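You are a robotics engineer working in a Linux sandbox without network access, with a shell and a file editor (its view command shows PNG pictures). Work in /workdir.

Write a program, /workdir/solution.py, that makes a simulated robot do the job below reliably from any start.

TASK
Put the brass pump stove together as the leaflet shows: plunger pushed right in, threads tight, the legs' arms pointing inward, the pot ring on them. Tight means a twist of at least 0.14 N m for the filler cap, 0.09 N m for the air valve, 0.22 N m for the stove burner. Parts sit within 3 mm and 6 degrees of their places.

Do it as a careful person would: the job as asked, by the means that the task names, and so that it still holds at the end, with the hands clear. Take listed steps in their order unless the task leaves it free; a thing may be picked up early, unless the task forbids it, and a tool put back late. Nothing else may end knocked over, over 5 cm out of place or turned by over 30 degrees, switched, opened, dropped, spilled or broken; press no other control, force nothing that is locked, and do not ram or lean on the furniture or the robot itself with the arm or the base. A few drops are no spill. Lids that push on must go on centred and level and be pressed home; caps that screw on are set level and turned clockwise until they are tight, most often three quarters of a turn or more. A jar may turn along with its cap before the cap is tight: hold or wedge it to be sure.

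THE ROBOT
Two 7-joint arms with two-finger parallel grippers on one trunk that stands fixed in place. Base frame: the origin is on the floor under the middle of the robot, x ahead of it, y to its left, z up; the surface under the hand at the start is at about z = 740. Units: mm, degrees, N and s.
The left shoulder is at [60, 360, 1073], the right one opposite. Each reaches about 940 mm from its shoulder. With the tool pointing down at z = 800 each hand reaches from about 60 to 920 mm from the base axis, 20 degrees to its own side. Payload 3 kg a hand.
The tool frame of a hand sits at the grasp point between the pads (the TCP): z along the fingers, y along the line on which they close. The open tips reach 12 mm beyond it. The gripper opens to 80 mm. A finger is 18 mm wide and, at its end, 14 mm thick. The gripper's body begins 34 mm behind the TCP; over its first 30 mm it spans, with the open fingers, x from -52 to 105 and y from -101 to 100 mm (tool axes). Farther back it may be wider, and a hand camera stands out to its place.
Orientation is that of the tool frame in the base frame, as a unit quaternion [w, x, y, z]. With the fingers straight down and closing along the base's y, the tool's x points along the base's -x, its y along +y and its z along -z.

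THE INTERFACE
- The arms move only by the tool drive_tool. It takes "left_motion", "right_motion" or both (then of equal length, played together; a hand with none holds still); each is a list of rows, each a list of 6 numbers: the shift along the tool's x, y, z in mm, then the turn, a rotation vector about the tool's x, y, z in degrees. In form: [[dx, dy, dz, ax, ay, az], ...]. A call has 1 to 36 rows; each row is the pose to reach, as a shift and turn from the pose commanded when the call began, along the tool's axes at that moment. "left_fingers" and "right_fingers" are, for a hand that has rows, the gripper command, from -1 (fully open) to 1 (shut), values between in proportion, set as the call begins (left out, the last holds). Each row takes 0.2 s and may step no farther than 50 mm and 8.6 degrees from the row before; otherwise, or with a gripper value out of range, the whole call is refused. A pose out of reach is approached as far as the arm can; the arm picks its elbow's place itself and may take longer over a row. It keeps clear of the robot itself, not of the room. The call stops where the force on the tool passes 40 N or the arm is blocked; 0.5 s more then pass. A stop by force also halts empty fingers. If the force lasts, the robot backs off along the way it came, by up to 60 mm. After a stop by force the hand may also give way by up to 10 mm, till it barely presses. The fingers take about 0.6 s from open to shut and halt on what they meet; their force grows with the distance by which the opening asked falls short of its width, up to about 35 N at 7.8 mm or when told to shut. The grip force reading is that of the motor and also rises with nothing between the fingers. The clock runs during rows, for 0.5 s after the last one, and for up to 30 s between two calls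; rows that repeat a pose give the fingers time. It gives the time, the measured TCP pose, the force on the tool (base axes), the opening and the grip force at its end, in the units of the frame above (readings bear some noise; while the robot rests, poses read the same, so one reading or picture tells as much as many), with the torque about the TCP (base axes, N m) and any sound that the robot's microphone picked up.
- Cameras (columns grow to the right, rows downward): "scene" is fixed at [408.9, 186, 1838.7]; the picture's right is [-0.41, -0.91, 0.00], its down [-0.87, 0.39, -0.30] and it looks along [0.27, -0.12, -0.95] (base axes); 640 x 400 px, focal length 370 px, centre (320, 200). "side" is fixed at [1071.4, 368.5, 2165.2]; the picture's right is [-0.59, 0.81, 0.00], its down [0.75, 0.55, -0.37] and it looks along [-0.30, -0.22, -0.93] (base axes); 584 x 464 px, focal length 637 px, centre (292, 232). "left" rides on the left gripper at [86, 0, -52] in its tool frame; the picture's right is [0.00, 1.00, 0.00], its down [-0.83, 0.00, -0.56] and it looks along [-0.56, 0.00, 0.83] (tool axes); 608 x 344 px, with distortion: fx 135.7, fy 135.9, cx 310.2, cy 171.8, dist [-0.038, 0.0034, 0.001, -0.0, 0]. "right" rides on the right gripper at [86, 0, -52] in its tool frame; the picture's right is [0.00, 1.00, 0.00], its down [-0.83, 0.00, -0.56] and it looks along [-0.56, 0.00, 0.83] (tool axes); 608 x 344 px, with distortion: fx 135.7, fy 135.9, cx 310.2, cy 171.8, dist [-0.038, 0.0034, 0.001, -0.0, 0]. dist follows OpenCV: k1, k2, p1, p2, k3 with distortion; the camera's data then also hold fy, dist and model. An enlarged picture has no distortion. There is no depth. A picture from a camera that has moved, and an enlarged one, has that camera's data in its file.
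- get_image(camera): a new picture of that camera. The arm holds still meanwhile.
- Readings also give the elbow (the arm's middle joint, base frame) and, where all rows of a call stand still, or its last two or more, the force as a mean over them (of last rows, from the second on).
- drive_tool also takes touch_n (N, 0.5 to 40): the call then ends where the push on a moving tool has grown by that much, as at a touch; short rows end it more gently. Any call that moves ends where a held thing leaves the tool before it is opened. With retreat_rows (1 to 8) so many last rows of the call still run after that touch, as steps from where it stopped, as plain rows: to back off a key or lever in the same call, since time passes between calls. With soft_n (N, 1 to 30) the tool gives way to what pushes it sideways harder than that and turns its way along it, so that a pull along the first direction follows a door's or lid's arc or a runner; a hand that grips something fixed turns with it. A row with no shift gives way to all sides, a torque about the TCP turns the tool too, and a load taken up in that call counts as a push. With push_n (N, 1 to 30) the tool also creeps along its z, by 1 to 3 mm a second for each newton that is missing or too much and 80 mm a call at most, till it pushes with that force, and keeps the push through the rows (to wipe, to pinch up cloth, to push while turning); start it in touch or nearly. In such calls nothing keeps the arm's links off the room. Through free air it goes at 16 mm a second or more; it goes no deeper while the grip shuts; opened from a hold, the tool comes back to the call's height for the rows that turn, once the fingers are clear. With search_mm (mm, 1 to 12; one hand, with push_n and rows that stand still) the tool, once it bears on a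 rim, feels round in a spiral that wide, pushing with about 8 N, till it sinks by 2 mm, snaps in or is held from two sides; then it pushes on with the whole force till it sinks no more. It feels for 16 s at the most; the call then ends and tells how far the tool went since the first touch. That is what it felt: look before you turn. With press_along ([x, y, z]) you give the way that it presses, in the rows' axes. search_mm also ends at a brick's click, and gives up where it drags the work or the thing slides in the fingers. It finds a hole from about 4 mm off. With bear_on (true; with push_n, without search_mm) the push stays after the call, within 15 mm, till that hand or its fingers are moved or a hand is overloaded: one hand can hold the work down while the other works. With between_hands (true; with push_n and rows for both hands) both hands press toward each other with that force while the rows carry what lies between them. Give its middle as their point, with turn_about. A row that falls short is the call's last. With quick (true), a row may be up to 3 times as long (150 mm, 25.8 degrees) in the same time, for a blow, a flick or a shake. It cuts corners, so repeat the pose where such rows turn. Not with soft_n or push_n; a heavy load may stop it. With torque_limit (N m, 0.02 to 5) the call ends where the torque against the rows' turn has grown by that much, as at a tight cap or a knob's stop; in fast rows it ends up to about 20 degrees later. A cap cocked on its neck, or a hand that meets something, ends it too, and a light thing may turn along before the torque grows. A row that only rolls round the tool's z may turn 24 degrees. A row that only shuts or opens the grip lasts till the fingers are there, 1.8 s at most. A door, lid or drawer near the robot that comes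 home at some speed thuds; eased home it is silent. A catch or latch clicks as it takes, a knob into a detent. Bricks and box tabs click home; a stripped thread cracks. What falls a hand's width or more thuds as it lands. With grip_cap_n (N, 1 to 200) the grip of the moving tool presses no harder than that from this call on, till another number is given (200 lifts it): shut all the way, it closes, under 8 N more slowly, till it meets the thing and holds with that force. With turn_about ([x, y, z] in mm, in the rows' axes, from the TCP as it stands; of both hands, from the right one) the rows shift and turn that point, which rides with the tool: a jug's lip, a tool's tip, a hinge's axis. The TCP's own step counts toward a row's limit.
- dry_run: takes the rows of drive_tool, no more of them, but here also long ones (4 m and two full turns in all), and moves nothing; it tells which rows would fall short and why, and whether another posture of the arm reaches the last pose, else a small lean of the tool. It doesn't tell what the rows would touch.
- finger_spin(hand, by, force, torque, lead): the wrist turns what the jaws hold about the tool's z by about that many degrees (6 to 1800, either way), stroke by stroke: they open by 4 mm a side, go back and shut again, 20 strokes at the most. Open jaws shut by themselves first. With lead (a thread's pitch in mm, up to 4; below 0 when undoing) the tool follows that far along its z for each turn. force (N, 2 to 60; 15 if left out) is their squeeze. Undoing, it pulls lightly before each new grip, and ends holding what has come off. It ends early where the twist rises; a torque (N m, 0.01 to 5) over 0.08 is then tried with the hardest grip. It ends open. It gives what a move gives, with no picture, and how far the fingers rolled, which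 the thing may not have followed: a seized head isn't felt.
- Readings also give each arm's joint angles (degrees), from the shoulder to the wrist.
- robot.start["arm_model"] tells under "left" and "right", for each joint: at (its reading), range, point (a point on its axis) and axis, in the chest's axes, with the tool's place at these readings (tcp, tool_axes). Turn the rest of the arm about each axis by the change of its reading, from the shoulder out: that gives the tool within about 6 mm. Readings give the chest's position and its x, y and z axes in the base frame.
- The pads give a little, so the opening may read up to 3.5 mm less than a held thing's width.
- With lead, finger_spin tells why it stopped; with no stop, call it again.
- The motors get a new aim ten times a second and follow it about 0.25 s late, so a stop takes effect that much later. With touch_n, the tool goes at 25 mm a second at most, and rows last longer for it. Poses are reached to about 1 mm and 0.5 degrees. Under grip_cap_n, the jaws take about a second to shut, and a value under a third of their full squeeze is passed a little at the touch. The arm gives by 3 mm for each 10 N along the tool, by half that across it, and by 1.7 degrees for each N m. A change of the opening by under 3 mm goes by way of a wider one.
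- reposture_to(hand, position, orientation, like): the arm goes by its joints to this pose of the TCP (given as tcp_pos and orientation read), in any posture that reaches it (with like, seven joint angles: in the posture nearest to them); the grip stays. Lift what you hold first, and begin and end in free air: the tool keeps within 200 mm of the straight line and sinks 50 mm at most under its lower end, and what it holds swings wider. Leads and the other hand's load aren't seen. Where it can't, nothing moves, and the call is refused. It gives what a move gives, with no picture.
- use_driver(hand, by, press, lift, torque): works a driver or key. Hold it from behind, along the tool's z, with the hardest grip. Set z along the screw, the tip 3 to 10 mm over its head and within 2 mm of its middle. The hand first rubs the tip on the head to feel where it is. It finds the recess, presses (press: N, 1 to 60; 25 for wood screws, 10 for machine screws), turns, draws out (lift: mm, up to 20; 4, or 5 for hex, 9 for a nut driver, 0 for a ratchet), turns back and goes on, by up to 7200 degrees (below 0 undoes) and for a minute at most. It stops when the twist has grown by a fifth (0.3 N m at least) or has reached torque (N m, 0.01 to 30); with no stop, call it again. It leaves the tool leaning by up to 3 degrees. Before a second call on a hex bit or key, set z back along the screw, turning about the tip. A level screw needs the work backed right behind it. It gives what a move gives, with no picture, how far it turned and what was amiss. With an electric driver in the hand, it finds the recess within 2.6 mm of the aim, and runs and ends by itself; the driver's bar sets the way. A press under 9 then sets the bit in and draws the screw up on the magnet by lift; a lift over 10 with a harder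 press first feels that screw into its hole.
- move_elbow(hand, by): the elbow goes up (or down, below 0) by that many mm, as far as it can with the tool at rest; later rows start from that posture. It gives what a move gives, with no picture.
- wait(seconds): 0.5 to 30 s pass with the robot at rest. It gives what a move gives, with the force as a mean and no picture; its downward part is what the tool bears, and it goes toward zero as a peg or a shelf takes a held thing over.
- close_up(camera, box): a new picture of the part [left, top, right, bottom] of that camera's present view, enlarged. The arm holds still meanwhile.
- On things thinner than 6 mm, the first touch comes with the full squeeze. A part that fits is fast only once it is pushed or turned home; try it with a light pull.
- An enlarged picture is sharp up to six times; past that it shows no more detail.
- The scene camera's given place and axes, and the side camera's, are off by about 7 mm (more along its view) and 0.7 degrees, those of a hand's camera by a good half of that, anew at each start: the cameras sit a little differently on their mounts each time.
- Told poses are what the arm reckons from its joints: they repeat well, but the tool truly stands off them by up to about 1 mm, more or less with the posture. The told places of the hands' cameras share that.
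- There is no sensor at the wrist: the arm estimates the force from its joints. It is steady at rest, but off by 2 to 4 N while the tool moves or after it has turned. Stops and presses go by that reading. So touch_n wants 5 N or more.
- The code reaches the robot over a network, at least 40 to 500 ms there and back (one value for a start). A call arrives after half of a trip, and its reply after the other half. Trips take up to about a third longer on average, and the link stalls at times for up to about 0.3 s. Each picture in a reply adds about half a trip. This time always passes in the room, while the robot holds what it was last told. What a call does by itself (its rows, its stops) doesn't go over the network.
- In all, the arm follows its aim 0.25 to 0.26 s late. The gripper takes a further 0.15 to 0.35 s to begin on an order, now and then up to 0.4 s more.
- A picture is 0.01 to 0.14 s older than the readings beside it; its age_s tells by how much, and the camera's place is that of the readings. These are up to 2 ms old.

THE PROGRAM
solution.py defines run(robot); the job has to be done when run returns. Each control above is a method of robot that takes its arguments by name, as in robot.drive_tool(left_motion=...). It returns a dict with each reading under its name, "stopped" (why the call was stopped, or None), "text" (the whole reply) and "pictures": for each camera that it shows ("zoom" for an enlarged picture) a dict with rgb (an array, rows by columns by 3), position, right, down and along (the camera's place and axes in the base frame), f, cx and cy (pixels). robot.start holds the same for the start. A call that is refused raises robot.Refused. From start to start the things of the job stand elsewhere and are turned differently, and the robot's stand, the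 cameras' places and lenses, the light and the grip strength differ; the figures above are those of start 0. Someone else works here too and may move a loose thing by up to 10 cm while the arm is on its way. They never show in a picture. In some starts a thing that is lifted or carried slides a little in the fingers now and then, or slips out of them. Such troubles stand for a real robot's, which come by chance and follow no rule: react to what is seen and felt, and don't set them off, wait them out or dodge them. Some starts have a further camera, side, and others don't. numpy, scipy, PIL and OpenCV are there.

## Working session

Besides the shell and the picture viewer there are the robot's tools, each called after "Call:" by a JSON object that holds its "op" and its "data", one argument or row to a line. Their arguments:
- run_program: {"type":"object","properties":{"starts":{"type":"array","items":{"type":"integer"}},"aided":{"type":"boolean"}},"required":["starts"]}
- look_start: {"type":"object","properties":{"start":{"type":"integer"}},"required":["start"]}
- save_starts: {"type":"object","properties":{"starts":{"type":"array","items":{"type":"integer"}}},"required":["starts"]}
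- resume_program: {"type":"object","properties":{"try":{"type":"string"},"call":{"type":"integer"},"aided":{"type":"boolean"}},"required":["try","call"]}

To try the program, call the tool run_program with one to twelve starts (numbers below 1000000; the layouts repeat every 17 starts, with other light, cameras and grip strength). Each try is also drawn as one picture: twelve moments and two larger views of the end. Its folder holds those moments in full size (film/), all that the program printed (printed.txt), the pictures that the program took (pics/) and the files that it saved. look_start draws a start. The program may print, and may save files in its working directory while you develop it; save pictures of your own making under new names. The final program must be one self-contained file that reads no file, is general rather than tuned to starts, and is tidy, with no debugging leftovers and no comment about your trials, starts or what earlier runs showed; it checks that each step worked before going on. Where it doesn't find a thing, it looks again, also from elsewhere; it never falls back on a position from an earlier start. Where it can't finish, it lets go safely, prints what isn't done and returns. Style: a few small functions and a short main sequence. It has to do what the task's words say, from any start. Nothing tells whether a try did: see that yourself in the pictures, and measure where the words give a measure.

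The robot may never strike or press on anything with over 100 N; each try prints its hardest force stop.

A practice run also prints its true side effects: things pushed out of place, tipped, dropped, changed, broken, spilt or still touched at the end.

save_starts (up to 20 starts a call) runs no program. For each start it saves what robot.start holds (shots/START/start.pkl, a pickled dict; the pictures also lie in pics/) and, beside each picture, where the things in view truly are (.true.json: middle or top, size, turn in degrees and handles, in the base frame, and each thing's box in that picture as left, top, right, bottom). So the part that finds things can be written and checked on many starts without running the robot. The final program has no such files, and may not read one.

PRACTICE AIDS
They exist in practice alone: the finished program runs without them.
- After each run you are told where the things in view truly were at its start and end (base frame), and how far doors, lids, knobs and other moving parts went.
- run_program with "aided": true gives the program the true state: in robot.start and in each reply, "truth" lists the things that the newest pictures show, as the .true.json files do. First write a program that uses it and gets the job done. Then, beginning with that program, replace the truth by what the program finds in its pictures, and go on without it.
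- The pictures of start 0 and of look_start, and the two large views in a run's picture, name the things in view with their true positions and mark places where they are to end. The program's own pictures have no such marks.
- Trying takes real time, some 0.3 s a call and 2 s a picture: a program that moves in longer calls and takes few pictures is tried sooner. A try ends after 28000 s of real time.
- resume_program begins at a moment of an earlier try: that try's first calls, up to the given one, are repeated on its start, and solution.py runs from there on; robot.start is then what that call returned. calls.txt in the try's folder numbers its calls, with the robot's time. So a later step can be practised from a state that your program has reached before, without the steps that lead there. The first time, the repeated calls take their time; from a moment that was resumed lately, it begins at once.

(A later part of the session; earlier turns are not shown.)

```bash
cd /workdir && cat src/a_geom.py src/b_shape.py src/c_parts.py
```

```text
"""Puts the brass pump stove together in the leaflet's order.

Things are found by fitting the outlines of their shapes to the edges in the pictures.
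Poses are 4 x 4 matrices in the base frame; units are mm, degrees, N and N m.
"""
from dataclasses import dataclass, replace
from functools import cached_property
from itertools import combinations, product, takewhile

import cv2
import numpy as np
from scipy import ndimage
from scipy.linalg import block_diag
from scipy.optimize import least_squares
from scipy.spatial import cKDTree
from scipy.spatial.transform import Rotation

# ---------------------------------------------------------------- geometry

EYE, AXES, UP = np.eye(4), np.eye(3), np.array([0.0, 0.0, 1.0])


def unit(v):
    return v / (np.linalg.norm(v, axis=-1, keepdims=True) + 1e-12)


def shift(x=0.0, y=0.0, z=0.0):
    pose = np.eye(4)
    pose[:3, 3] = x, y, z
    return pose


def turn(x=0.0, y=0.0, z=0.0):
    pose = np.eye(4)
    pose[:3, :3] = cv2.Rodrigues(np.radians([x, y, z]))[0]
    return pose


def inv(pose):
    return np.linalg.inv(pose)


def apply(pose, points):
    return np.asarray(points) @ pose[:3, :3].T + pose[:3, 3]


def as_row(pose):
    return np.r_[pose[:3, 3], Rotation.from_matrix(pose[:3, :3]).as_rotvec(degrees=True)]


def as_pose(row):
    return shift(*row[:3]) @ turn(*row[3:])


def about(point, motion):
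    return shift(*point) @ motion @ shift(*-np.asarray(point))


def angle(a, b):
    return np.degrees(np.arccos(np.clip(np.dot(a, b), -1, 1)))


def distance(a, b):
    return np.linalg.norm(np.subtract(a, b), axis=-1)


def heading(v):
    return np.degrees(np.arctan2(v[1], v[0]))


def grid(*axes):
    return np.stack(np.meshgrid(*axes, indexing="ij"), -1)


def thin(points, pitch):
    """The first of the points in each cube of that size."""
    return points[np.unique(np.round(points / pitch) @ [1e8, 1e4, 1], return_index=True)[1]]


def cross(a, b):
    return np.array([a[1] * b[2] - a[2] * b[1], a[2] * b[0] - a[0] * b[2], a[0] * b[1] - a[1] * b[0]])


def wrap(degrees):
    return (degrees + 180) % 360 - 180


# ---------------------------------------------------------------- shapes


def polygon(sides):
    a = 2 * np.pi * (np.arange(sides) + 0.5) / sides
    return np.c_[np.cos(a), np.sin(a)] / np.cos(np.pi / sides)


ROUND, SLIM, SQUARE = polygon(48), polygon(24), polygon(4)


class Solid:
    """A convex section, scaled along z by a closed profile of (scale, z) corners."""

    def __init__(self, profile, section=ROUND, at=EYE):
        self.profile, self.section, self.at = np.array(profile, float), np.array(section, float), at

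    def contains(self, points):
        p = apply(inv(self.at), points)
        normals = (np.roll(self.section, -1, 0) - self.section) @ [[0, -1], [1, 0]]
        normals /= (normals * self.section).sum(1)[:, None]
        r = np.hypot(p[:, 0], p[:, 1]) if len(normals) > 8 else (p[:, :2] @ normals.T).max(1)
        inside = np.zeros(len(p), bool)
        for (r0, z0), (r1, z1) in zip(self.profile, np.roll(self.profile, -1, 0)):
            if z0 != z1:
                inside ^= ((z0 > p[:, 2]) != (z1 > p[:, 2])) & (r < r0 + (p[:, 2] - z0) * (r1 - r0) / (z1 - z0))
        return inside

    def edges(self, spacing):
        """Short pieces of the mesh's edges: middle, vector and the normals of the faces on both sides."""
        v = apply(self.at, [[(*(r * s), z) for s in self.section] for r, z in self.profile])
        around, along = np.roll(v, -1, 1) - v, np.roll(v, -1, 0) - v
        face = unit(np.cross(around + np.roll(around, -1, 0), along))
        edges = np.concatenate([np.stack([v, around, face, np.roll(face, 1, 0)], 2),
                                np.stack([v, along, face, np.roll(face, 1, 1)], 2)]).reshape(-1, 4, 3)
        bend = np.linalg.norm(edges[:, 2] - edges[:, 3], axis=1)
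        count = np.ceil(np.linalg.norm(edges[:, 1], axis=1) / spacing - 1e-6).astype(int) * (bend > 1e-4)
        pieces = np.repeat(edges, count, 0)
        pieces[:, 1] /= np.repeat(count, count)[:, None]
        pieces[:, 0] += pieces[:, 1] * np.concatenate([np.arange(n) + 0.5 for n in count])[:, None]
        return pieces


def rod(radius, z0, z1, section=ROUND, at=EYE):
    return Solid([(0, z0), (radius, z0), (radius, z1), (0, z1)], section, at)


def box(x0, x1, y0, y1, z0, z1, at=EYE):
    return rod(1, z0, z1, SQUARE * [(x1 - x0) / 2, (y1 - y0) / 2], at @ shift((x0 + x1) / 2, (y0 + y1) / 2))


class Shape:
    """A union of solids that knows its outline from any viewpoint."""

    def __init__(self, *solids, spacing=1.5):
        edges = [solid.edges(spacing) for solid in solids]
        self.pieces = np.concatenate(edges)
        points = self.pieces[:, 0]
        self.sharp = (self.pieces[:, 2] * self.pieces[:, 3]).sum(1) < 0.8
        self.cell = spacing / 3
        self.low, self.high = points.min(0) - 2 * self.cell, points.max(0) + 2 * self.cell
        filled = np.zeros(((self.high - self.low) / self.cell).astype(int) + 2, bool)
        for solid, own in zip(solids, edges):
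            span = ((own[:, 0] - self.low) / self.cell).astype(int)
            cells = grid(*map(np.arange, span.min(0), span.max(0) + 2)).reshape(-1, 3)
            filled[tuple(cells[solid.contains(self.low + self.cell * cells)].T)] = True
        self.core = ndimage.binary_erosion(filled)
        self.skin = thin(np.r_[points[self.sharp], self.low + self.cell * np.argwhere(filled & ~self.core)], 3)
        self.shell = thin(self.skin, 11)
        self.middle = np.array([0, 0, (self.low[2] + self.high[2]) / 2])
        self.radius = np.linalg.norm(points - self.middle, axis=1).max()

    def hides(self, points, eye):
        """Which points the shape hides from the eye, all in its own frame."""
        rays = unit(eye - points) + 1e-9
        a, b = (self.low - points) / rays, (self.high - points) / rays
        enter, leave = np.maximum(np.minimum(a, b).max(1), self.cell), np.maximum(a, b).min(1)
        hidden = leave > enter
        steps = enter[hidden, None] + (leave - enter)[hidden, None] * np.linspace(0, 1, 28) ** 1.5
        cells = ((points - self.low)[hidden, None] + steps[..., None] * rays[hidden, None]) / self.cell + 0.5
        index = np.ravel_multi_index(cells.astype(int).T, self.core.shape, mode="clip")
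        hidden[hidden] = self.core.ravel()[index].any(0)
        return hidden

    def outline(self, pose, eye, screens=()):
        """Middles, vectors and weights of the edges seen from the eye, past (shape, pose) screens."""
        own_eye = apply(inv(pose), eye)
        faces = (np.einsum("nkj,nj->nk", self.pieces[:, 2:], own_eye - self.pieces[:, 0]) > 0).sum(1)
        seen = np.flatnonzero((faces == 1) | (self.sharp & (faces == 2)))
        for shape, at in [(self, pose), *screens]:
            seen = seen[~shape.hides(apply(inv(at) @ pose, self.pieces[seen, 0]), apply(inv(at), eye))]
        points, vectors = apply(pose, self.pieces[seen, 0]), self.pieces[seen, 1] @ pose[:3, :3].T
        length = np.sqrt(np.abs((vectors ** 2).sum(1) - (vectors * unit(points - eye)).sum(1) ** 2))
        return points, vectors, length / faces[seen]


# ---------------------------------------------------------------- the stove and its boards

ANY_SIDE, ANY_PITCH, FLIP = range(0, 360, 15), range(-84, 85, 6), turn(x=180)
SOCKETS, NECK = [turn(z=a) @ shift(90) for a in (60, 180, 300)], turn(z=-120) @ shift(56.1)
DISC = {"tilts": (0, 180), "leanings": (28, 75, 152, 105)}
HOLDERS, BOARD = [shift(108, y) for y in (20, -40, -100)], box(-134.4, 134.4, -119.4, 119.4, 0, 12)


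@dataclass
class Grip:
    """Where the pads may sit on a thing, from which sides of its axis and how much pitched against it.

    The hand may come in askew by the `skews`, which the thing takes up by turning as the fingers shut.
    """
    at: np.ndarray
    width: float
    sides: tuple = ANY_SIDE
    pitches: tuple = ANY_PITCH
    cost: float = 0
    skews: tuple = (0,)


def round_grips(width, from_above, from_below):
    return [Grip(shift(z=from_above), width), Grip(shift(z=from_below) @ FLIP, width)]


@dataclass
class Thread:
    """Its turns, its lead, the twist that is tight, the opening that clears the part, and the degrees still to go."""
    turns: float
    lead: float
    tight: float
    opening: float
    to_go: float = 0
    felt_tight: bool = False


@dataclass(eq=False)
class Thing:
    """It looks the same again after `period` degrees, lies still at the `tilts` and may lean at the `leanings`.

    Its `seat` is in the tank's frame, and it meets the stove `entry` mm before it gets there.
    """
    name: str
    shape: Shape
    grips: list = ()
    seat: np.ndarray = None
    entry: float = 0
    spins: tuple = ANY_SIDE
    thread: Thread = None
    colour: str = None
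    play: float = 2.5
    period: float = 0
    tilts: tuple = (0,)
    leanings: tuple = ()
    pose: np.ndarray = None
    riders: tuple = ()
    in_doubt: bool = True

    @property
    def middle(self):
        return apply(self.pose, self.shape.middle)

    @property
    def points(self):
        return apply(self.pose, self.shape.shell)

    def move_to(self, pose):
        """Notes a new pose, for the thing and for all that rides on it."""
        for rider in self.riders:
            rider.pose = pose @ inv(self.pose) @ rider.pose
        self.pose = pose


TANK = Thing("tank", Shape(
    Solid([(0, 9.6), (78.4, 9.6), (80.5, 10.5), (81.4, 12.6), (81.4, 52.9), (79.6, 55.6), (62, 69.4), (30, 79), (0, 82)],
          polygon(96)),
    Solid([(0, 75), (8.55, 75), (8.55, 100), (3.5, 100), (3.5, 116), (0, 116)], SLIM), rod(9.6, 60, 88, SLIM, NECK),
    Solid([(0, 70), (11.9, 70), (11.9, 108), (10, 108), (8, 106), (8, 75), (0, 75)], SLIM, shift(z=35) @ turn(y=90)),
    *(Solid([(0, 0), (6.8, 0), (6.8, 58), (5.5, 58), (3.6, 56.6), (3.6, 24), (0, 24)], SQUARE, at) for at in SOCKETS),
    spacing=3),
    [Grip(shift(99, 0, 37), 23.8, (0, 180), range(-36, 37, 12)),
     *(Grip(at @ shift(3, 0, 50), 13.6, (0, 180), range(-36, 37, 12)) for at in SOCKETS)],
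    colour="brass", period=360)
CAP = Thing("filler cap", Shape(
    Solid([(0, 9), (10, 9), (10, 1.6), (11.6, 0), (15, 0), (15, 13), (6.75, 13), (6.75, 22), (4.55, 22), (2.85, 20.3),
           (2.85, 13), (0, 13)])),
    round_grips(30, 9, 6.5), NECK @ shift(z=79.5), 8.5, thread=Thread(3, 1.5, 0.14, 40), colour="brass", **DISC)
VALVE = Thing("air valve", Shape(
    Solid([(0, 0), (2.5, 0), (2.5, 8.2), (6, 8.2), (6, 11.5), (0, 11.5)], SLIM),
    rod(1, -1.65, 1.65, [(4.7, -8.5), (13.6, -1.9), (13.6, 7.5), (-13.6, 7.5), (-13.6, -1.9), (-4.7, -8.5)],
        shift(z=20) @ turn(x=90)), spacing=1),
    [Grip(shift(z=21.5), 3.6, (0, 180)), Grip(shift(z=24), 3.6, (0, 180), cost=1, skews=range(-32, 33, 8)),
     Grip(shift(z=22.5), 27.2, (90, 270), cost=4)],
    NECK @ shift(z=93.3), 8.2, thread=Thread(3, 1, 0.09, 36), colour="steel", period=180, tilts=(0, 102), leanings=(70,))
PLUNGER = Thing("pump plunger", Shape(
    Solid([(0, 0), (5.5, 0), (7.4, 2.5), (7.4, 9.8), (2.6, 9.8), (2.6, 58), (5, 58), (7.4, 60.5), (7.4, 70), (10.8, 70),
           (10.8, 88), (8.5, 91), (0, 91)], SLIM)),
    [Grip(shift(z=82.5), 21.6, pitches=(90, -90))], shift(38, 0, 35) @ turn(y=90), 70, tilts=(88,))
DISH = Thing("spirit dish", Shape(Solid([(4.3, 0), (21, 0), (24, 2.8), (24, 11.9), (21.4, 11.9), (21.4, 2), (4.3, 2)])),
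             round_grips(48, 9, 3), shift(z=100), 16, colour="brass", **DISC)
BURNER = Thing("burner", Shape(
    Solid([(0, 13), (3.6, 13), (3.6, 1.6), (5.2, 0), (9.8, 0), (9.8, 14.4), (7.3, 14.4), (7.3, 23.4), (0, 23.4)], SLIM),
    Solid([(0, 43), (23.7, 43), (23.7, 46), (19.9, 46), (19.9, 58.2), (17.5, 60.5), (12, 60.5), (12, 66.3), (10.3, 67.8),
           (0, 67.8)])),
    [Grip(shift(z=55.4), 39.8, pitches=(0,)), Grip(shift(z=44.5), 47.4, cost=1), Grip(shift(z=6) @ FLIP, 19)],
    shift(z=103), 13, thread=Thread(4, 1.25, 0.22, 58), tilts=(0, 180), leanings=(73, 100, 45, 135))
RING = Thing("flame ring", Shape(Solid([(21.1, 0), (24.9, 0), (27.3, 7.5), (27.3, 17.9), (24.3, 17.9)])),
             round_grips(54.6, 13, 9), shift(z=149), 14.5, colour="black", **DISC)
SPREADER = Thing("flame spreader", Shape(
    Solid([(0, 8), (12.3, 8), (12.3, 1.5), (13.8, 0), (16, 0), (16, 13.8), (9, 16.2), (0, 17)])),
    round_grips(32, 13.4, 6.5), shift(z=163.5), 7.3, colour="steel", **DISC)
LEG = Shape(Solid([(0, 0), (2, 0), (3.4, 2), (3.4, 169), (2, 173), (0, 173)], SQUARE), box(-50, 0, -3.4, 3.4, 157, 164),
            spacing=2)
LEGS = [Thing(f"leg {k + 1}", LEG, [Grip(shift(z=158), 6.8, (0, 180)), Grip(shift(z=135), 6.8, (90, 270), cost=3)],
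              at @ shift(z=24), 34, (0,), colour="black", play=7, period=360, tilts=(90, -90)) for k, at in enumerate(SOCKETS)]
POT_RING = Thing("pot ring", Shape(
    Solid([(63.1, 0), (76.9, 0), (76.9, 9), (63.1, 9)], polygon(96)),
    *(box(64, 77, -2.5, 2.5, 8.7, 12.8, turn(z=a)) for a in range(0, 360, 60)), spacing=3),
    [Grip(turn(z=a) @ shift(70, 0, 5), 14.2, (90, 270), (0, -15, 15, -30, 30)) for a in range(0, 360, 20) if a % 60],
    shift(z=188), 9, range(0, 360, 60), colour="steel", period=60, leanings=(8,))
BURNER_BOARD = Thing("burner board", Shape(
    BOARD, *(rod(10, 11, 42, SQUARE, at) for at in HOLDERS), box(-110, -78, -44, -38, 11, 22),
    box(-110, -78, 31, 37, 11, 25.6), *(box(x, x + 4.6, -44, -38, 11, 27.8) for x in (-110, -82.6)),
    *(box(x, x + 4.6, 31, 37, 25, 30.6) for x in (-106.4, -86.2)), spacing=3),
    [Grip(shift(-94, -41, 23.4), 6, (0, 180), (0,))], period=360)
GRATE_BOARD = Thing("grate board", Shape(
    BOARD, box(-21, 111, 31, 39, 11, 22), box(-21, 111, -39, -31, 11, 22),
    Solid([(3.2, 11), (9, 11), (9, 24), (3.2, 24)], SLIM, shift(-92)), spacing=3), period=360)

PARTS = [CAP, VALVE, PLUNGER, DISH, BURNER, RING, SPREADER, *LEGS, POT_RING]
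BOARDS = [BURNER_BOARD, GRATE_BOARD]
```

```bash
cd /workdir && cat src/d_vision.py src/e_arm.py src/f_calib.py
```

```text
# ---------------------------------------------------------------- pictures


def sample(image, pixels):
    """Bilinear values of an image at an array of (column, row) pairs with two leading axes."""
    return cv2.remap(image, pixels.astype(np.float32), None, cv2.INTER_LINEAR)


def joined(tiles, size):
    """Overlapping pictures from one camera pose as a single picture of even brightness."""
    whole = dict(tiles[0], cx=size[0] / 2)
    total, weight = np.zeros((*size[::-1], 3), np.float32), np.full((*size[::-1], 1), 1e-6, np.float32)
    for tile in tiles:
        ratio = whole["f"] / tile["f"]
        warp = np.c_[ratio * np.eye(2), [whole[key] - 0.5 - ratio * (tile[key] - 0.5) for key in ("cx", "cy")]]
        inward = ndimage.distance_transform_cdt(ndimage.binary_erosion(np.ones(tile["rgb"].shape[:2]), iterations=2))
        layers = cv2.warpAffine(np.dstack([tile["rgb"], inward]).astype(np.float32), warp, size, flags=cv2.INTER_CUBIC)
        rgb, inward = layers[..., :3], layers[..., 3:].clip(0)
        shared = ((inward > 1) & (weight > 1))[..., 0]
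        gain = (total / weight)[shared].mean(0) / rgb[shared].mean(0) if shared.any() else 1
        total, weight = total + gain * rgb * inward, weight + inward
    return dict(whole, rgb=(total / weight).clip(0, 255).round().astype(np.uint8))


class Shot:
    """A picture with its camera's pose, its edges and the (shape, pose) screens in front of it."""

    def __init__(self, picture, pose, screens=()):
        self.rgb, self.pose, self.screens = picture["rgb"], pose, list(screens)
        self.focal, self.centre = picture["f"], np.array([picture["cx"], picture["cy"]]) - 0.5
        self.size = np.array(self.rgb.shape[1::-1])
        r, g, b = cv2.split(np.log(self.rgb.astype(np.float32) + 30))
        channels = cv2.merge([cv2.GaussianBlur(c, (0, 0), blur) for c, blur in
                              (((r + 2 * g + b) / 4, 0.9), (2 * (r - g), 1.3), ((r + g) / 2 - b, 1.3))])
        gx, gy = cv2.Scharr(channels, -1, 1, 0) / 32, cv2.Scharr(channels, -1, 0, 1) / 32
        slope = cv2.merge([(gx * gx - gy * gy).sum(2), 2 * (gx * gy).sum(2)])
        noise = max(np.median(np.linalg.norm(slope, axis=2)), 0.003 ** 2)
        self.slope = slope / np.float32(9 * noise)
        self.fields = {}

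    @property
    def eye(self):
        return self.pose[:3, 3]

    def project(self, points):
        p = (points - self.eye) @ self.pose[:3, :3]
        return p[..., :2] / np.maximum(p[..., 2:], 1) * self.focal + self.centre

    def scale(self, point):
        """Pixels to a millimetre at the point."""
        return self.focal / max((point - self.eye) @ self.pose[:3, 2], 60)

    def frames(self, pixels, margin=4):
        return ((pixels > margin) & (pixels < self.size - margin)).all(-1)

    @cached_property
    def crests(self):
        """Thin edges, as vectors at twice their normal's angle."""
        power, twice = cv2.cartToPolar(*cv2.split(self.slope))
        normal = cv2.merge([np.cos(twice / 2), np.sin(twice / 2)])
        here = grid(*map(np.arange, power.shape))[..., ::-1].astype(np.float32)
        crest = (power >= sample(power, here + normal)) & (power >= sample(power, here - normal))
        return self.slope * (crest / (power + 1))[..., None]

    def crests_near(self, pixels, blur):
        """The thin edges at the pixels, when spread over about `blur` pixels."""
        blur = 1.4 ** max(round(np.log(blur) / np.log(1.4)), 1)
        if blur not in self.fields:
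            small = cv2.resize(self.crests, None, fx=1 / blur, fy=1 / blur, interpolation=cv2.INTER_AREA)
            field = cv2.GaussianBlur(small, (0, 0), 0.9) * np.float32(2.5 * blur)
            self.fields[blur] = field / np.maximum(np.linalg.norm(field, axis=2, keepdims=True), 1)
        return sample(self.fields[blur], (pixels + 0.5) / blur - 0.5)

    def tints(self, points):
        """How green, how yellow and how light the picture is at an array of points with two leading axes."""
        r, g, b = cv2.split(np.log(sample(self.rgb, self.project(points)) + np.float32(8)))
        return g - r, (r + g) / 2 - b, g - np.log(np.percentile(self.rgb[::9, ::9, 1], 65) + 8)

    def trace(self, shape, pose, screens=()):
        """The shape's outline in this picture: points, pixels, normals, doubled normals and weights."""
        points, vectors, weights = shape.outline(pose, self.eye, [*self.screens, *screens])
        pixels = self.project(points)
        normals = unit(self.project(points + 0.1 * vectors) - pixels) @ [[0, 1], [-1, 0]]
        doubled = np.c_[normals[:, 0] ** 2 - normals[:, 1] ** 2, 2 * normals.prod(1)]
        inside = self.frames(pixels)
        return [a[inside] for a in (points, pixels, normals, doubled, weights)]

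    def nearest_edges(self, pixels, normals, doubled, slack):
        """How far along each normal the best edge lies, and how well it matches (0 to 1)."""
        offsets = np.arange(-int(2.5 * slack) - 2, int(2.5 * slack) + 3)
        slope = sample(self.slope, pixels[:, None] + offsets[:, None] * normals[:, None])
        power, aligned = np.linalg.norm(slope, axis=2) + 1e-9, np.einsum("nkj,nj->nk", slope, doubled).clip(0)
        quality = (aligned / power) ** 4 * power / (power + 1)
        height = np.sqrt(aligned)
        rise, fall = height[:, 1:-1] - height[:, :-2], height[:, 1:-1] - height[:, 2:]
        crest = (rise > 0) & (fall >= 0)
        offsets = offsets[1:-1] + crest * 0.5 * (rise - fall) / np.maximum(rise + fall, 1e-9)
        match = crest * quality[:, 1:-1] * np.exp(-0.5 * (offsets / slack) ** 2)
        best = np.arange(len(pixels)), match.argmax(1)
        return offsets[best], match[best]


@dataclass
class Fit:
    pose: np.ndarray
    share: float
    length: float

    @property
    def merit(self):
        return (self.share - 0.25) * self.length


FREE, FLAT, SLIDE = 10 * np.eye(6), np.diag([10, 10, 0, 0, 0, 10]), 10 * np.eye(6)[:3]


def refine(shape, pose, shots, freedom=FREE, slacks=(2, 1.4, 1, 0.7, 0.5, 0.4, 0.4), screens=()):
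    """Draws the outline onto the pictures' edges. The fit tells which share of its length lies on edges.

    Each row of `freedom` is a shift and turn by which the pose may well be off.
    """
    used = np.zeros(len(freedom))
    for slack in slacks:
        middle = apply(pose, shape.middle)
        matrix, pull, matched, length = 30 * np.eye(len(used)), -30 * used, 0.0, 1e-6
        for shot in shots:
            points, pixels, normals, doubled, weights = shot.trace(shape, pose, screens)
            if len(points) < 5:
                continue
            width = max(slack * shot.scale(middle), 0.9)
            offsets, match = shot.nearest_edges(pixels, normals, doubled, width)
            by_shift = 10 * np.einsum("nkj,nj->nk", shot.project(points[:, None] + AXES / 10) - pixels[:, None], normals)
            jacobian = np.c_[by_shift, np.radians(np.cross(points - middle, by_shift))] @ freedom.T / width
            matrix += jacobian.T @ (jacobian * (weights * match)[:, None])
            pull += jacobian.T @ (weights * match * offsets / width)
            matched, length = matched + weights @ match, length + weights.sum()
        change = np.linalg.solve(matrix, pull)
        pose, used = about(middle, as_pose(change @ freedom)) @ pose, used + change
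    return Fit(pose, matched / length, length)


def sweep(shape, pose, shots, reach, step, screens=(), axes=AXES[:2]):
    """The best fit among the shifts of a pose along the axes, by up to `reach` each way."""
    span = np.arange(-int(reach / step), int(reach / step) + 1) * step
    shifts = grid(*[span] * len(axes)).reshape(-1, len(axes)) @ axes
    middle, score, length = apply(pose, shape.middle), np.zeros(len(shifts)), 1e-6
    for shot in shots:
        points, _, _, doubled, weights = shot.trace(shape, pose, screens)
        if len(points) < 5:
            continue
        few = np.searchsorted(weights.cumsum(), (np.arange(90) + 0.5) / 90 * weights.sum())
        p = (((points[few] - shot.eye) @ shot.pose[:3, :3]).astype(np.float32)
             + (shifts @ shot.pose[:3, :3]).astype(np.float32)[:, None])
        pixels = p[..., :2] * (shot.focal / np.maximum(p[..., 2:], 1)) + shot.centre.astype(np.float32)
        values = shot.crests_near(pixels, 0.7 * step * shot.scale(middle))
        score += values.reshape(len(shifts), -1) @ doubled[few].ravel().astype(np.float32) * weights.sum() / 90
        length += weights.sum()
    return Fit(shift(*shifts[score.argmax()]) @ pose, score.max() / length, length)


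# ---------------------------------------------------------------- arms

DOWN, PADS = turn(y=180), shift(z=3.6)
MOUNT = shift(86.4, 0, -52.5) @ turn(y=-34.2) @ turn(z=90)
FINGER = [box(-8.3, 8.3, 0.1, 9.6, -5.8, 9.7), box(-8.3, 8.3, 9.6, 14.5, -5.8, 9.7),
          rod(1, -8.3, 8.3, [(0.6, -11), (11.9, -11), (-1.3, 9.9), (-9, 9.9)],
              shift(0, 17.2, -15.7) @ turn(z=90) @ turn(x=90))]
ONE_FINGER, PALM = Shape(*FINGER), Shape(box(-30, 30, -102, 102, -100, -32), spacing=4)


class Trouble(Exception):
    """A step has not gone as it should."""


def finger_places(opening):
    return shift(y=opening / 2), turn(z=180) @ shift(y=opening / 2)


def upright(x, y, z, yaw=0.0):
    """The pose of a tool that points straight down."""
    return shift(x, y, z) @ turn(z=yaw) @ DOWN


def lean_and_yaw(pose):
    lean = unit(np.cross(-UP, pose[:3, 2])) * angle(-UP, pose[:3, 2])
    return np.r_[lean[:2], heading(-(turn(*-lean) @ pose)[:3, 0])]


@dataclass
class Posture:
    forearm: np.ndarray
    roll: float
    swing: float
    strain: float


class Arm:
    """One arm with its gripper, its camera and its latest readings."""

    def __init__(self, robot, side):
        start = robot.start
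        self.robot, self.side, self.sign = robot, side, 1 if side == "left" else -1
        self.shoulder = np.add(start["chest position"], start["arm_model"][side]["point"][0])
        self.lens = {key: start["pictures"][side][key] for key in ("f", "cx", "cy", "dist")}
        self.frame = np.array(start["pictures"][side]["rgb"].shape[1::-1])
        self.home = upright(570, 350 * self.sign, 1120)
        self.mount, self.other, self.load, self.hold, self.held_width = MOUNT, None, None, EYE, 0
        self.note(start)

    def note(self, reply):
        w, *xyz = reply[f"{self.side}_orientation"]
        self.note_pose(as_pose([*reply[f"{self.side}_tcp_pos"], *Rotation.from_quat([*xyz, w]).as_rotvec(degrees=True)]))
        self.width, self.elbow = reply[f"{self.side}_grip_width"], reply[f"{self.side}_elbow"]
        self.twist = -self.pose[:3, 2] @ reply[f"{self.side}_torque"]

    def note_pose(self, pose):
        self.pose = pose
        if self.load:
            self.load.move_to(pose @ self.hold)

    def posture(self, pose):
        """How the arm stands at a pose with its elbow up. The strain is endless where it cannot."""
        z, forward = pose[:3, 2], pose[:3, 3] - 207 * pose[:3, 2] - self.shoulder
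        hub = forward
        for _ in range(4):
            hinge = unit(cross(forward, z))
            wrist = hub - 88 * cross(z, hinge)
            span, level = np.linalg.norm(wrist), unit(cross(UP, wrist))
            droop = 12.1 + np.degrees(np.arccos(min((span ** 2 + 392.8 ** 2 - 326.6 ** 2) / (785.6 * span), 1)))
            forward = apply(turn(*droop * level), wrist / span)
        roll = wrap(np.degrees(np.arctan2(-pose[:3, 0] @ hinge, pose[:3, 1] @ hinge)) + 45 * self.sign)
        bend, side = angle(forward, z), angle(hinge, level)
        used = np.array([(span - 670) / 48, (abs(roll) - 105) / 45, (45 + side / 3 - bend) / 40, (side - 60) / 60])
        forearm = shift(*self.shoulder + wrist)
        forearm[:3, :3] = np.c_[forward, hinge, cross(forward, hinge)]
        return Posture(forearm, roll - 45 * self.sign, heading(wrist),
                       (used.clip(0) ** 2).sum() if used.max() <= 1 else np.inf)

    def line(self, start, goal, step):
        """Poses on the straight way to the goal, turning the way round that the wrist allows."""
        first, last = (np.r_[pose[:3, 3], lean_and_yaw(pose)] for pose in (start, goal))
        a, b = self.posture(start), self.posture(goal)
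        expected = first[5] + b.roll + b.swing - a.roll - a.swing
        last[5] = expected + wrap(last[5] - expected)
        change = last - first
        turning = np.hypot(*change[3:5]) + abs(change[5])
        count = int(max(np.linalg.norm(change[:3]) / step, turning / min(step, 7))) + 1
        return [shift(*v[:3]) @ turn(*v[3:5]) @ upright(0, 0, 0, v[5]) for v in np.linspace(first, last, count + 1)[1:]]

    def drive(self, rows, **options):
        """Plays rows and tells whether they were stopped."""
        reply = self.robot.drive_tool(**{f"{self.side}_motion": np.array(rows, float).tolist()}, **options)
        self.note(reply)
        if self.load and self.width < max(self.held_width - 5, self.held_width / 2):
            lost, self.load = self.load, None
            lost.move_to(shift(z=(floor_under(lost.points) - lost.points[:, 2]).max()) @ lost.pose)
            raise Trouble(f"the {lost.name} has slipped out of the fingers")
        return bool(reply["stopped"])

    def follow(self, poses, **options):
        """Goes through the poses, in as few calls as may be, and tells whether it was stopped."""
        while poses:
            rows = (as_row(inv(self.pose) @ pose) for pose in poses[:36])
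            rows = list(takewhile(lambda row: np.linalg.norm(row[3:]) < 150, rows))
            if self.drive(rows, **options):
                return True
            poses = poses[len(rows):]
        return False

    def glide(self, goal, step=8, **options):
        return self.follow(self.line(self.pose, goal, step), **options)

    def raise_elbow(self):
        """Brings an elbow that has drifted sideways back up, where it is clear of the walls."""
        sideways = turn(z=self.posture(self.pose).swing)[:3, 1] @ (self.elbow - self.shoulder)
        if abs(sideways) > 50:
            self.note(self.robot.move_elbow(hand=self.side, by=200))

    def set_fingers(self, opening, force=200):
        self.drive([np.zeros(6)], grip_cap_n=force, **{f"{self.side}_fingers": 1 - min(opening, 80) / 40})

    def open_wide(self):
        if self.width < 70:
            self.set_fingers(80)

    def roll(self, degrees, lead=0.0, **options):
        """Turns the tool about its z, following a thread's lead, and tells how far it got."""
        before, count = self.posture(self.pose).roll, int(abs(degrees) / np.clip(abs(degrees) / 7, 5, 20)) + 1
        self.drive(np.outer(np.arange(1, count + 1) / count, [0, 0, lead / 360, 0, 0, 1]) * degrees, **options)
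        return before - self.posture(self.pose).roll

    def screens(self, parked=False):
        """The shapes of the hand with their poses, as it stands or when it is parked."""
        own = [(PALM, EYE), *((ONE_FINGER, at) for at in finger_places(self.width))]
        return [(shape, (self.home if parked else self.pose) @ at) for shape, at in own]

    def enlarge(self, middle, width):
        """An enlarged picture about a pixel. Its camera's place also gives the steadiest reading of the pose."""
        half = self.frame / 2 * np.clip(width / self.frame[0], 1 / 6, 1)
        middle = np.clip(middle, half, self.frame - half)
        corners = np.r_[middle - half, middle + half].round().astype(int).tolist()
        picture = self.robot.close_up(camera=self.side, box=corners)["pictures"]["zoom"]
        axes = Rotation.from_matrix(np.c_[picture["right"], picture["down"], picture["along"]])
        self.note_pose(as_pose([*picture["position"], *axes.as_rotvec(degrees=True)]) @ inv(MOUNT))
        return picture

    def shoot(self, points, margin=10):
        """A shot that frames the points, with so many mm to spare."""
        rays = apply(inv(self.pose @ self.mount), points)[:, None] + margin * np.c_[SQUARE, np.zeros(4)]
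        flat = (rays[..., :2] / np.maximum(rays[..., 2:], 20)).reshape(-1, 2)
        squared, (k1, k2, *_) = (flat ** 2).sum(1, keepdims=True), self.lens["dist"]
        pixels = flat * (1 + k1 * squared + k2 * squared ** 2) * self.lens["f"] + [self.lens["cx"], self.lens["cy"]]
        width = (np.ptp(pixels, axis=0) * self.frame[0] / self.frame).max()
        picture = self.enlarge((pixels.min(0) + pixels.max(0)) / 2, width)
        return Shot(picture, self.pose @ self.mount, self.screens() + self.other.screens() * bool(self.other.load))

    def panorama(self):
        """Four enlarged pictures joined into one wide shot."""
        tiles = [self.enlarge(middle, 156) for middle in product((235, 385), (96, 180))]
        return Shot(joined(tiles, (1140, 650)), self.pose @ self.mount, self.screens())


# ---------------------------------------------------------------- the cameras' mounts

OPEN_FINGERS = Shape(*(Solid(s.profile, s.section, at @ s.at) for s in FINGER for at in finger_places(80)))


def mount_by_fingers(mount, picture):
    """The mount, shifted till the open fingers lie where the picture shows them."""
    shots = [Shot(picture, mount)]
    rough = sweep(OPEN_FINGERS, EYE, shots, 12, 1.2, axes=np.eye(3))
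    return inv(refine(OPEN_FINGERS, rough.pose, shots, SLIDE, (1, 0.6, 0.4, 0.3, 0.2, 0.2)).pose) @ mount


def common_spots(shots):
    """For pairs of shots: their numbers and the rays, in each camera's frame, to spots that both show."""
    sift, found = cv2.SIFT_create(1200, contrastThreshold=0.015), []
    for shot in shots:
        spots, looks = sift.detectAndCompute(cv2.cvtColor(shot.rgb, cv2.COLOR_RGB2GRAY), None)
        pixels = np.reshape([spot.pt for spot in spots], (-1, 2)) - 0.25
        found.append((unit(np.c_[pixels - shot.centre, np.full(len(pixels), shot.focal)]), looks))
    for i, j in combinations(range(len(shots)), 2):
        if np.linalg.norm(shots[i].eye - shots[j].eye) > 50 and min(len(found[i][0]), len(found[j][0])) > 1:
            pairs = [(best.queryIdx, best.trainIdx) for best, second in
                     cv2.BFMatcher().knnMatch(found[i][1], found[j][1], k=2) if best.distance < 0.7 * second.distance]
            first, second = np.array(pairs, int).reshape(-1, 2).T
            yield i, j, found[i][0][first], found[j][0][second]


def calibrate(views, finger_pictures):
    """Turns each camera on its mount till the rays to common spots meet, and corrects the (arm, shot) views."""
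    arms, spots = list(finger_pictures), list(common_spots([shot for _, shot in views]))
    tools = [shot.pose @ inv(arm.mount) for arm, shot in views]
    mounts = [mount_by_fingers(arm.mount, finger_pictures[arm]) for arm in arms]

    def set_mounts(turns):
        for arm, mount, degrees in zip(arms, mounts, turns.reshape(-1, 3)):
            arm.mount = turn(*degrees) @ mount
        for (arm, shot), tool in zip(views, tools):
            shot.pose = tool @ arm.mount

    def misses(turns):
        set_mounts(turns)
        errors = [turns / 4]
        for i, j, first, second in spots:
            a, b = views[i][1].pose, views[j][1].pose
            planes = unit(np.cross(a[:3, 3] - b[:3, 3], first @ a[:3, :3].T))
            errors.append(np.degrees((planes * (second @ b[:3, :3].T)).sum(1)))
        return np.concatenate(errors)

    turns = np.zeros(3 * len(arms))
    for spread in (1, 0.3, 0.1):
        turns = least_squares(misses, turns, loss="cauchy", f_scale=spread).x
    set_mounts(turns)
```

```bash
cd /workdir && cat src/g_find.py src/h_plan.py
```

```text
# ---------------------------------------------------------------- finding things

TABLE, CELL = 740.0, 4
CELLS = grid(np.arange(480, 1240, CELL), np.arange(-900, 1000, CELL), [TABLE])[:, :, 0]


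def known(*without):
    return [thing for thing in (*BOARDS, TANK, *PARTS) if thing.pose is not None and thing not in without]


def as_screens(things):
    return [(thing.shape, thing.pose) for thing in things]


def screens_near(thing, pose):
    """The things that may hide some of a thing at that pose."""
    return as_screens(other for other in known(thing, *BOARDS) if distance(other.middle, apply(pose, thing.shape.middle))
                      < 2 * other.shape.radius + thing.shape.radius + 30)


def floor_under(points):
    """The height of the table or the board under each point."""
    heights = np.full(len(points), TABLE)
    for board in known(TANK, *PARTS):
        heights[BOARD.contains(apply(inv(board.pose), points) * [1, 1, 0] + UP)] = TABLE + 12
    return heights


class Room:
    """The arms, the table's top, told by its colour, the walls at its ends and the clutter at its back."""

    def __init__(self, arms, shots):
        self.arms, self.bare, self.board_home = arms, np.zeros(CELLS.shape[:2], bool), None
        for shot in shots:
            green, framed = cv2.blur(shot.tints(CELLS)[0], (3, 3)), shot.frames(shot.project(CELLS))
            self.bare |= ndimage.binary_opening(framed & (green > np.percentile(green[framed], 90) - 0.12), iterations=2)
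        self.top = ndimage.binary_fill_holes(ndimage.binary_closing(self.bare, np.ones((3, 3)), iterations=12))
        self.walls = np.percentile(CELLS[self.top][:, 1], [0.5, 99.5])
        feet = thin(CELLS[self.top & ~np.roll(self.top, -1, 0) & (CELLS[..., 0] > 930)], 10)
        self.clutter = (feet[:, None] + np.outer(range(0, 280, 10), [0.33, 0, 1])).reshape(-1, 3)
        self.inward = ndimage.distance_transform_edt(self.top) * CELL

    def from_edge(self, points):
        """How far the points lie inside the table's free top."""
        return ndimage.map_coordinates(self.inward, ((points - CELLS[0, 0]) / CELL).T[:2], order=1)


def peaks(score, size):
    """The cells where a score is above zero and higher than all round, the highest first."""
    high = (score == ndimage.maximum_filter(score, size)) & (score > 0)
    return CELLS[high][np.argsort(-score[high])]


def mark(mask, pixels, radius):
    for pixel in pixels[np.abs(pixels).max(1) < 2000].astype(int).tolist():
        cv2.circle(mask, pixel, round(radius), 1, -1)


def busy_spots(shots, room):
    """Places where the shots agree on edges of all directions that no known thing explains."""
    points, total, count = CELLS + 16 * UP, 0, 0
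    for shot in shots:
        hidden, explained = np.zeros((2, *shot.size[::-1]), np.uint8)
        for shape, pose in shot.screens + as_screens(known(*BOARDS)):
            skin = apply(pose, shape.skin)
            mark(hidden, shot.project(skin), 3.5 * shot.scale(skin.mean(0)))
        for board in known(TANK, *PARTS):
            mark(explained, shot.trace(board.shape, board.pose)[1], 3.5)
        strength = np.linalg.norm(shot.crests, axis=2) * ((hidden | explained) == 0)
        busy = (cv2.GaussianBlur(strength ** 4, (0, 0), shot.focal / 36) - np.linalg.norm(
            cv2.GaussianBlur(shot.crests * strength[..., None] ** 3, (0, 0), shot.focal / 36), axis=2))
        pixels = shot.project(points)
        seen = shot.frames(pixels, 12) * (1 - sample(hidden, pixels))
        total, count = total + seen * np.sqrt(sample(busy, pixels).clip(0)), count + seen
    score = total / (count + 0.7) * room.top * (points[..., 0] < 1020)
    return [spot for spot in peaks(score - 0.08, 9) if room.from_edge([spot + [40, 0, 0]]) > 0]


def nearest_shots(shots, point, count):
    framing = [shot for shot in shots if shot.frames(shot.project(point), 20)]
    return sorted(framing, key=lambda shot: distance(shot.eye, point))[:count]


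def outline_spots(thing, shots):
    """The two places on the whole table where the outline of a large, round thing fits best."""
    fits = []
    for x, y in product((640, 750, 860), range(-480, 481, 120)):
        tile = shift(x, y, TABLE + 12 * (thing is POT_RING))
        rough = sweep(thing.shape, tile, nearest_shots(shots, tile[:3, 3], 4), 65, 5).pose
        fits.append(refine(thing.shape, rough, nearest_shots(shots, rough[:3, 3], 4), FREE, (7, 4, 2)))
    return [fit.pose[:3, 3] for fit in sorted(fits, key=lambda fit: -fit.share * min(fit.length, 600))[:2]]


def resting_poses(thing, spot, tilt):
    """The ways in which a thing may lie at a spot with that tilt."""
    span, radius = 360 if tilt % 180 else thing.period, thing.shape.radius
    lying = turn(x=tilt) @ shift(*-thing.shape.middle)
    lowest = apply(lying, thing.shape.skin)[:, 2].min()
    yaws = np.linspace(0, span, int(np.radians(span) * radius / (8 + radius / 25)) + 1, endpoint=False)
    floors = set(floor_under(spot + 25 * np.c_[SQUARE, np.zeros(4)])) | ({TABLE + 22} if thing is POT_RING else set())
    return [shift(*spot[:2], floor - lowest) @ turn(z=yaw) @ lying for yaw, floor in product(yaws, floors)]


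def plausible(thing, pose, shots):
    """Whether a thing at that pose is above the table, not where another is, and of the right colour."""
    middle, points = apply(pose, thing.shape.middle), apply(pose, thing.shape.shell)
    taken = any(distance(middle[:2], other.middle[:2]) < 0.6 * min(thing.shape.radius, other.shape.radius)
                for other in known(thing, TANK, POT_RING, *TANK.riders, *LEGS, *BOARDS))
    if points[:, 2].min() < TABLE - 5 or taken and thing in PARTS:
        return False
    _, yellow, light = np.median([shot.tints(points[None]) for shot in shots], axis=(0, 2, 3))
    return {"brass": yellow > 0.55, "steel": yellow < 0.9, "black": light < -0.55}.get(thing.colour, True)


def best_fits(thing, poses, shots, reach, step, count=3):
    """Fits of the thing that start from the most promising shifts of the poses."""
    def around(pose, most):
        return nearest_shots(shots, apply(pose, thing.shape.middle), most)

    fits, rough = [], [sweep(thing.shape, pose, around(pose, 3), reach, step) for pose in poses]
    for start in sorted(rough, key=lambda fit: -fit.share)[:count]:
        near, screens = around(start.pose, 5), screens_near(thing, start.pose)
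        fit = refine(thing.shape, start.pose, near, FREE, np.geomspace(1.5 * step, 0.45, 8), screens)
        if fit.length > 2 * thing.shape.radius and plausible(thing, fit.pose, near):
            fits.append(fit)
    return fits


def candidates(room, thing, shots):
    """Where wide shots seem to show the thing, the likeliest first."""
    if thing in (TANK, POT_RING, *BOARDS):
        spots, reach, step = outline_spots(thing, shots), 20, 4
    else:
        spots, reach, step = busy_spots(shots, room)[:12], thing.shape.radius + 6, max(2.2, thing.shape.radius / 20)
    fits = []
    for tilt in thing.tilts + thing.leanings:
        if all(fit.share < 0.48 for fit in fits):
            fits += best_fits(thing, [p for spot in spots for p in resting_poses(thing, spot, tilt)], shots, reach, step)
    return sorted(fits, key=lambda fit: -fit.share)


def settled(thing, pose):
    """The pose set level on what lies under it, if it is nearly so."""
    axis = pose[:3, 2] * np.sign(pose[2, 2])
    level = about(apply(pose, thing.shape.middle), turn(*unit(cross(axis, UP)) * angle(axis, UP))) @ pose
    points = apply(level, thing.shape.skin)
    drop = min(points[:, 2].min() - np.unique(floor_under(points)) if thing not in BOARDS else [level[2, 3] - TABLE], key=abs)
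    nearly = np.radians(angle(axis, UP)) < 0.02 + 1.6 / thing.shape.radius and abs(drop) < 3
    return shift(z=-drop) @ level if nearly else pose


def find_boards(room, shots):
    """The boards are the two broadest things on the table, and are told apart by which way round they fit better."""
    def fit_at(board, spot):
        fits = best_fits(board, resting_poses(board, spot, 0), shots, 32, 4)
        return max(fits, key=lambda fit: fit.share, default=Fit(None, 0, 0))

    spots = peaks(ndimage.gaussian_filter(ndimage.distance_transform_edt(room.top & ~room.bare), 5), 50)[:2]
    ways = [list(map(fit_at, BOARDS, order)) for order in (spots, spots[::-1])]
    for board, fit in zip(BOARDS, max(ways, key=lambda fits: sum(fit.share for fit in fits))):
        board.pose, board.in_doubt = (settled(board, fit.pose), False) if fit.share > 0.25 else (None, True)


# ---------------------------------------------------------------- planning

BODY = np.array([[(-26, 0, -70), (26, 107, -31)], [(-36, 0, -144), (36, 107, -66)], [(-54, 0, -74), (-26, 25, -32)],
                 [(26, 0, -100), (73, 25, -52)], [(63, 0, -75), (109, 25, -31)]])
FOREARM = np.array([(0, 25, 0), (-80, 15, 0), (-160, 15, 0), (-240, 0, 0), (-320, 0, 0)])
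STAND_OFF = 45
DETOURS = sorted(product((0, -80, -160), (0, -120, 120), range(0, 331, 30)), key=lambda way: np.abs(way) @ [2, 2, 1])
EASINGS = sorted((cost + back / 2, spare, margin, back) for back in (0, 1.5, 3, 4.5)
                 for cost, spare, margin in ((0, 16, 9), (1, 16, 4), (4, 8, 1.5)))


def hand_boxes(width, opening, margin):
    """Lower and upper corners, in the tool's x, |y| and z, of the boxes in which the hand and its fingers move."""
    inner, outer = width / 2, opening / 2
    fingers = [[(-9, inner, -6), (9, outer + 14.5, 12 - margin)], [(-10, inner + 8, -15), (10, outer + 22, -6)],
               [(-10, inner + 13, -34), (10, outer + 30, -15)]]
    return np.r_[fingers, BODY] + [[-margin], [margin]]


def any_within(boxes, points):
    x, y, z = points.T
    near = (z < boxes[:, 1, 2].max()) & (np.abs(y) < boxes[:, 1, 1].max()) & (np.abs(x - 27) < 110)
    folded = np.c_[x[near], np.abs(y[near]), z[near]][:, None]
    return ((folded >= boxes[:, 0]) & (folded <= boxes[:, 1])).all(2).any()


class Obstacles:
    """All that an arm has to keep clear of, but for the things named."""

    def __init__(self, room, arm, *without, alone=False):
        self.alone = alone or not arm.other.load
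        shapes = as_screens(known(*without)) + arm.other.screens(parked=self.alone)
        points = np.concatenate([room.clutter, *(apply(pose, shape.skin) for shape, pose in shapes)])
        self.points = points[np.argsort(points[:, 2])]
        self.tree, self.walls, self.arm = cKDTree(points), room.walls, arm

    def admit(self, pose, boxes, must_reach=True):
        posture = self.arm.posture(pose)
        if must_reach and np.isinf(posture.strain):
            return False
        corners = apply(pose, [(x, sign * high[1], z) for low, high in boxes
                               for x, sign, z in product((low[0], high[0]), (1, -1), (low[2], high[2]))])
        balls = np.r_[apply(pose, [(0, 0, -165), (0, 0, -215)]), apply(posture.forearm, FOREARM)]
        radii, lowest = np.array([58, 58, 80, 72, 72, 72, 72]), corners[:, 2].min()
        across = np.r_[corners[:, 1], balls[:, 1] - radii, balls[:, 1] + radii]
        high_enough = self.points[np.searchsorted(self.points[:, 2], max(lowest, TABLE + 3)):]
        return (min(lowest, (balls[:, 2] - radii).min()) > TABLE
                and self.walls[0] < across.min() and across.max() < self.walls[1]
                and not any_within(boxes, apply(inv(pose), high_enough))
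                and (self.tree.query(balls, distance_upper_bound=81)[0] > radii).all())

    def let_in(self, pose, boxes):
        """Whether the hand can come to a pose along its own axis, and leave it upward."""
        near = [pose @ shift(z=-back) for back in (0, 20, STAND_OFF)]
        exits = near[::2] if self.alone else near[2:]
        return (all(self.admit(p, boxes) for p in (*near, shift(z=STAND_OFF) @ exits[0]))
                and all(self.admit(shift(z=rise) @ p, boxes, False) for rise in range(20, 171, 30) for p in exits))

    def clear_of(self, points, margin):
        return self.tree.query(points, distance_upper_bound=abs(margin))[0].min() >= margin


@dataclass(eq=False)
class Goal:
    """A pose for a thing, to be come at from `way` mm back along an axis of its own."""
    pose: np.ndarray
    way: float = 6
    cost: float = 0
    axis: tuple = (0, 0, 1)

    def short_by(self, way):
        return self.pose @ shift(*np.multiply(way, self.axis))

    def hover(self):
        return shift(z=25) @ self.short_by(self.way) if self.way else self.pose


@dataclass
class Grasp:
    """The tool's pose in the frame of the thing that it takes."""
    arm: Arm
    at: np.ndarray
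    width: float
    cost: float
    skew: float = 0
    opening: float = 80


def awkwardness(arm, pose):
    posture, lean = arm.posture(pose), angle(pose[:3, 2], -UP)
    crossing = max(-arm.sign * pose[1, 3] - 60, 0)
    return 4 * posture.strain + (min(lean, 40) / 30) ** 2 + lean / 90 + (posture.roll / 150) ** 2 + (crossing / 70) ** 4


def grasps(thing, goals, arms):
    """All grasps that the arms reach and that need no upturned hand at the goals, the easiest first."""
    found, ups = [], np.array([goal.pose[2, :3] for goal in goals])
    for grip in thing.grips:
        fingers = hand_boxes(grip.width + 3, grip.width + 16, 0)
        for side, pitch in product(grip.sides, grip.pitches):
            at = grip.at @ turn(z=side) @ DOWN @ turn(y=pitch) @ inv(PADS)
            upturned = max((thing.pose @ at)[2, 2], (ups @ at[:3, 2]).min()) > 0.2
            if upturned or any_within(fingers, apply(inv(at), thing.shape.skin)):
                continue
            for arm, skew in product(arms, grip.skews):
                cost = grip.cost + abs(pitch) / 12 + (pitch / 30) ** 2 + abs(skew) / 6
                pose = turn(z=skew) @ at
                found.append(Grasp(arm, pose, grip.width, cost + awkwardness(arm, thing.pose @ pose), skew))
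    return sorted((grasp for grasp in found if grasp.cost < 60), key=lambda grasp: grasp.cost)


def eased(grasp, thing, obstacles):
    """The grasp, made shallower or less open as far as its surroundings demand; None if that does not help."""
    for cost, spare, margin, back in EASINGS:
        at, opening = grasp.at @ shift(z=-back), grasp.width + spare + abs(grasp.skew) / 3
        if obstacles.let_in(thing.pose @ at, hand_boxes(grasp.width, opening, margin)):
            return replace(grasp, at=at, cost=grasp.cost + cost, opening=opening)
    return None


def best_goal(grasp, thing, goals, obstacles, margin):
    """The cost and the easiest of the goals to which a grasp can bring the thing."""
    def cost(goal):
        pose = goal.pose @ grasp.at
        droop = cross(apply(goal.pose, thing.shape.middle) - pose[:3, 3], UP) @ pose[:3, 1]
        return goal.cost + awkwardness(grasp.arm, pose) + abs(droop) / 10

    boxes = hand_boxes(grasp.width, grasp.width + 12, margin)
    for total, goal in sorted(((cost(goal), goal) for goal in goals), key=lambda pair: pair[0]):
        poses = [goal.hover(), *(goal.short_by(goal.way * k / 3) for k in (1, 2, 3))]
        if (total < 60 and obstacles.let_in(goal.pose @ grasp.at, boxes)
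                and all(obstacles.admit(pose @ grasp.at, boxes) for pose in poses)):
            return total, goal
    return np.inf, None


def plan(room, thing, goals, *without):
    """The easiest grasp by a free hand that both takes the thing and brings it to one of the goals, or None."""
    arms = [arm for arm in room.arms if not arm.load]
    now, later = ({arm: Obstacles(room, arm, thing, *without, alone=alone) for arm in arms} for alone in (False, True))
    best, least, bound = None, np.inf, np.inf
    for raw in takewhile(lambda grasp: grasp.cost < bound, grasps(thing, goals, arms)):
        grasp = eased(raw, thing, now[raw.arm])
        total = grasp.cost + best_goal(grasp, thing, goals, later[raw.arm], 3)[0] if grasp else np.inf
        if total < least:
            best, least, bound = grasp, total, min(total, grasp.cost + 2.5)
    return best


def raised(arm, pose, height):
    """The pose lifted to a height, or as far toward it as the arm easily reaches."""
    poses = (shift(z=rise) @ pose for rise in np.arange(height - pose[2, 3], 1, -15))
    return next((lifted for lifted in poses if arm.posture(lifted).strain < max(arm.posture(pose).strain, 0.8)), pose)


def route(room, arm, goal, step):
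    """Poses that lead up, over or round all that is in the way, and down to the goal."""
    obstacles = Obstacles(room, arm, arm.load)

    def free(start, end, margin, load_margin):
        boxes = hand_boxes(arm.width, arm.width, margin)
        return all((not arm.load or obstacles.clear_of(apply(pose @ arm.hold, arm.load.shape.shell), load_margin))
                   and obstacles.admit(pose, boxes) and obstacles.admit(shift(z=-margin) @ pose, boxes, False)
                   for pose in arm.line(start, end, 14 if arm.load else 20)[:-1])

    for margin, (*aside, rise) in product((18, 6, -3), DETOURS):
        height = min(arm.pose[2, 3], goal[2, 3]) + rise
        first, last = raised(arm, arm.pose, height), raised(arm, goal, height)
        between = [first, *arm.line(first, last, 20)]
        middle = between[len(between) // 2]
        middle = shift(*aside, max(height - middle[2, 3], 0)) @ middle
        if (all(free(*ends, margin, max(margin + 6, 6)) for ends in ((middle, last), (middle, first)))
                and all(free(*ends, min(margin, 0), min(margin, 2)) for ends in ((arm.pose, first), (last, goal)))):
            corners = [arm.pose, first, middle, last, goal]
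            return [pose for a, b in zip(corners, corners[1:]) if a is not b
                    for pose in arm.line(a, b, step) + [b] * (b is not middle)]
    raise Trouble(f"there is no free way for the {arm.side} arm")


def travel(room, arm, goal):
    """Moves an arm through free air, with the other one out of its way."""
    if goal is not arm.home and not arm.other.load and distance(arm.other.pose[:3, 3], arm.other.home[:3, 3]) > 20:
        travel(room, arm.other, arm.other.home)
    arm.raise_elbow()
    if arm.follow(route(room, arm, goal, 14 if arm.load is TANK else 28 if arm.load else 42)):
        raise Trouble(f"the {arm.side} arm was stopped on its way")
    if np.abs(as_row(inv(goal) @ arm.pose)).max() > 10:
        raise Trouble(f"the {arm.side} arm fell short of its goal")
```

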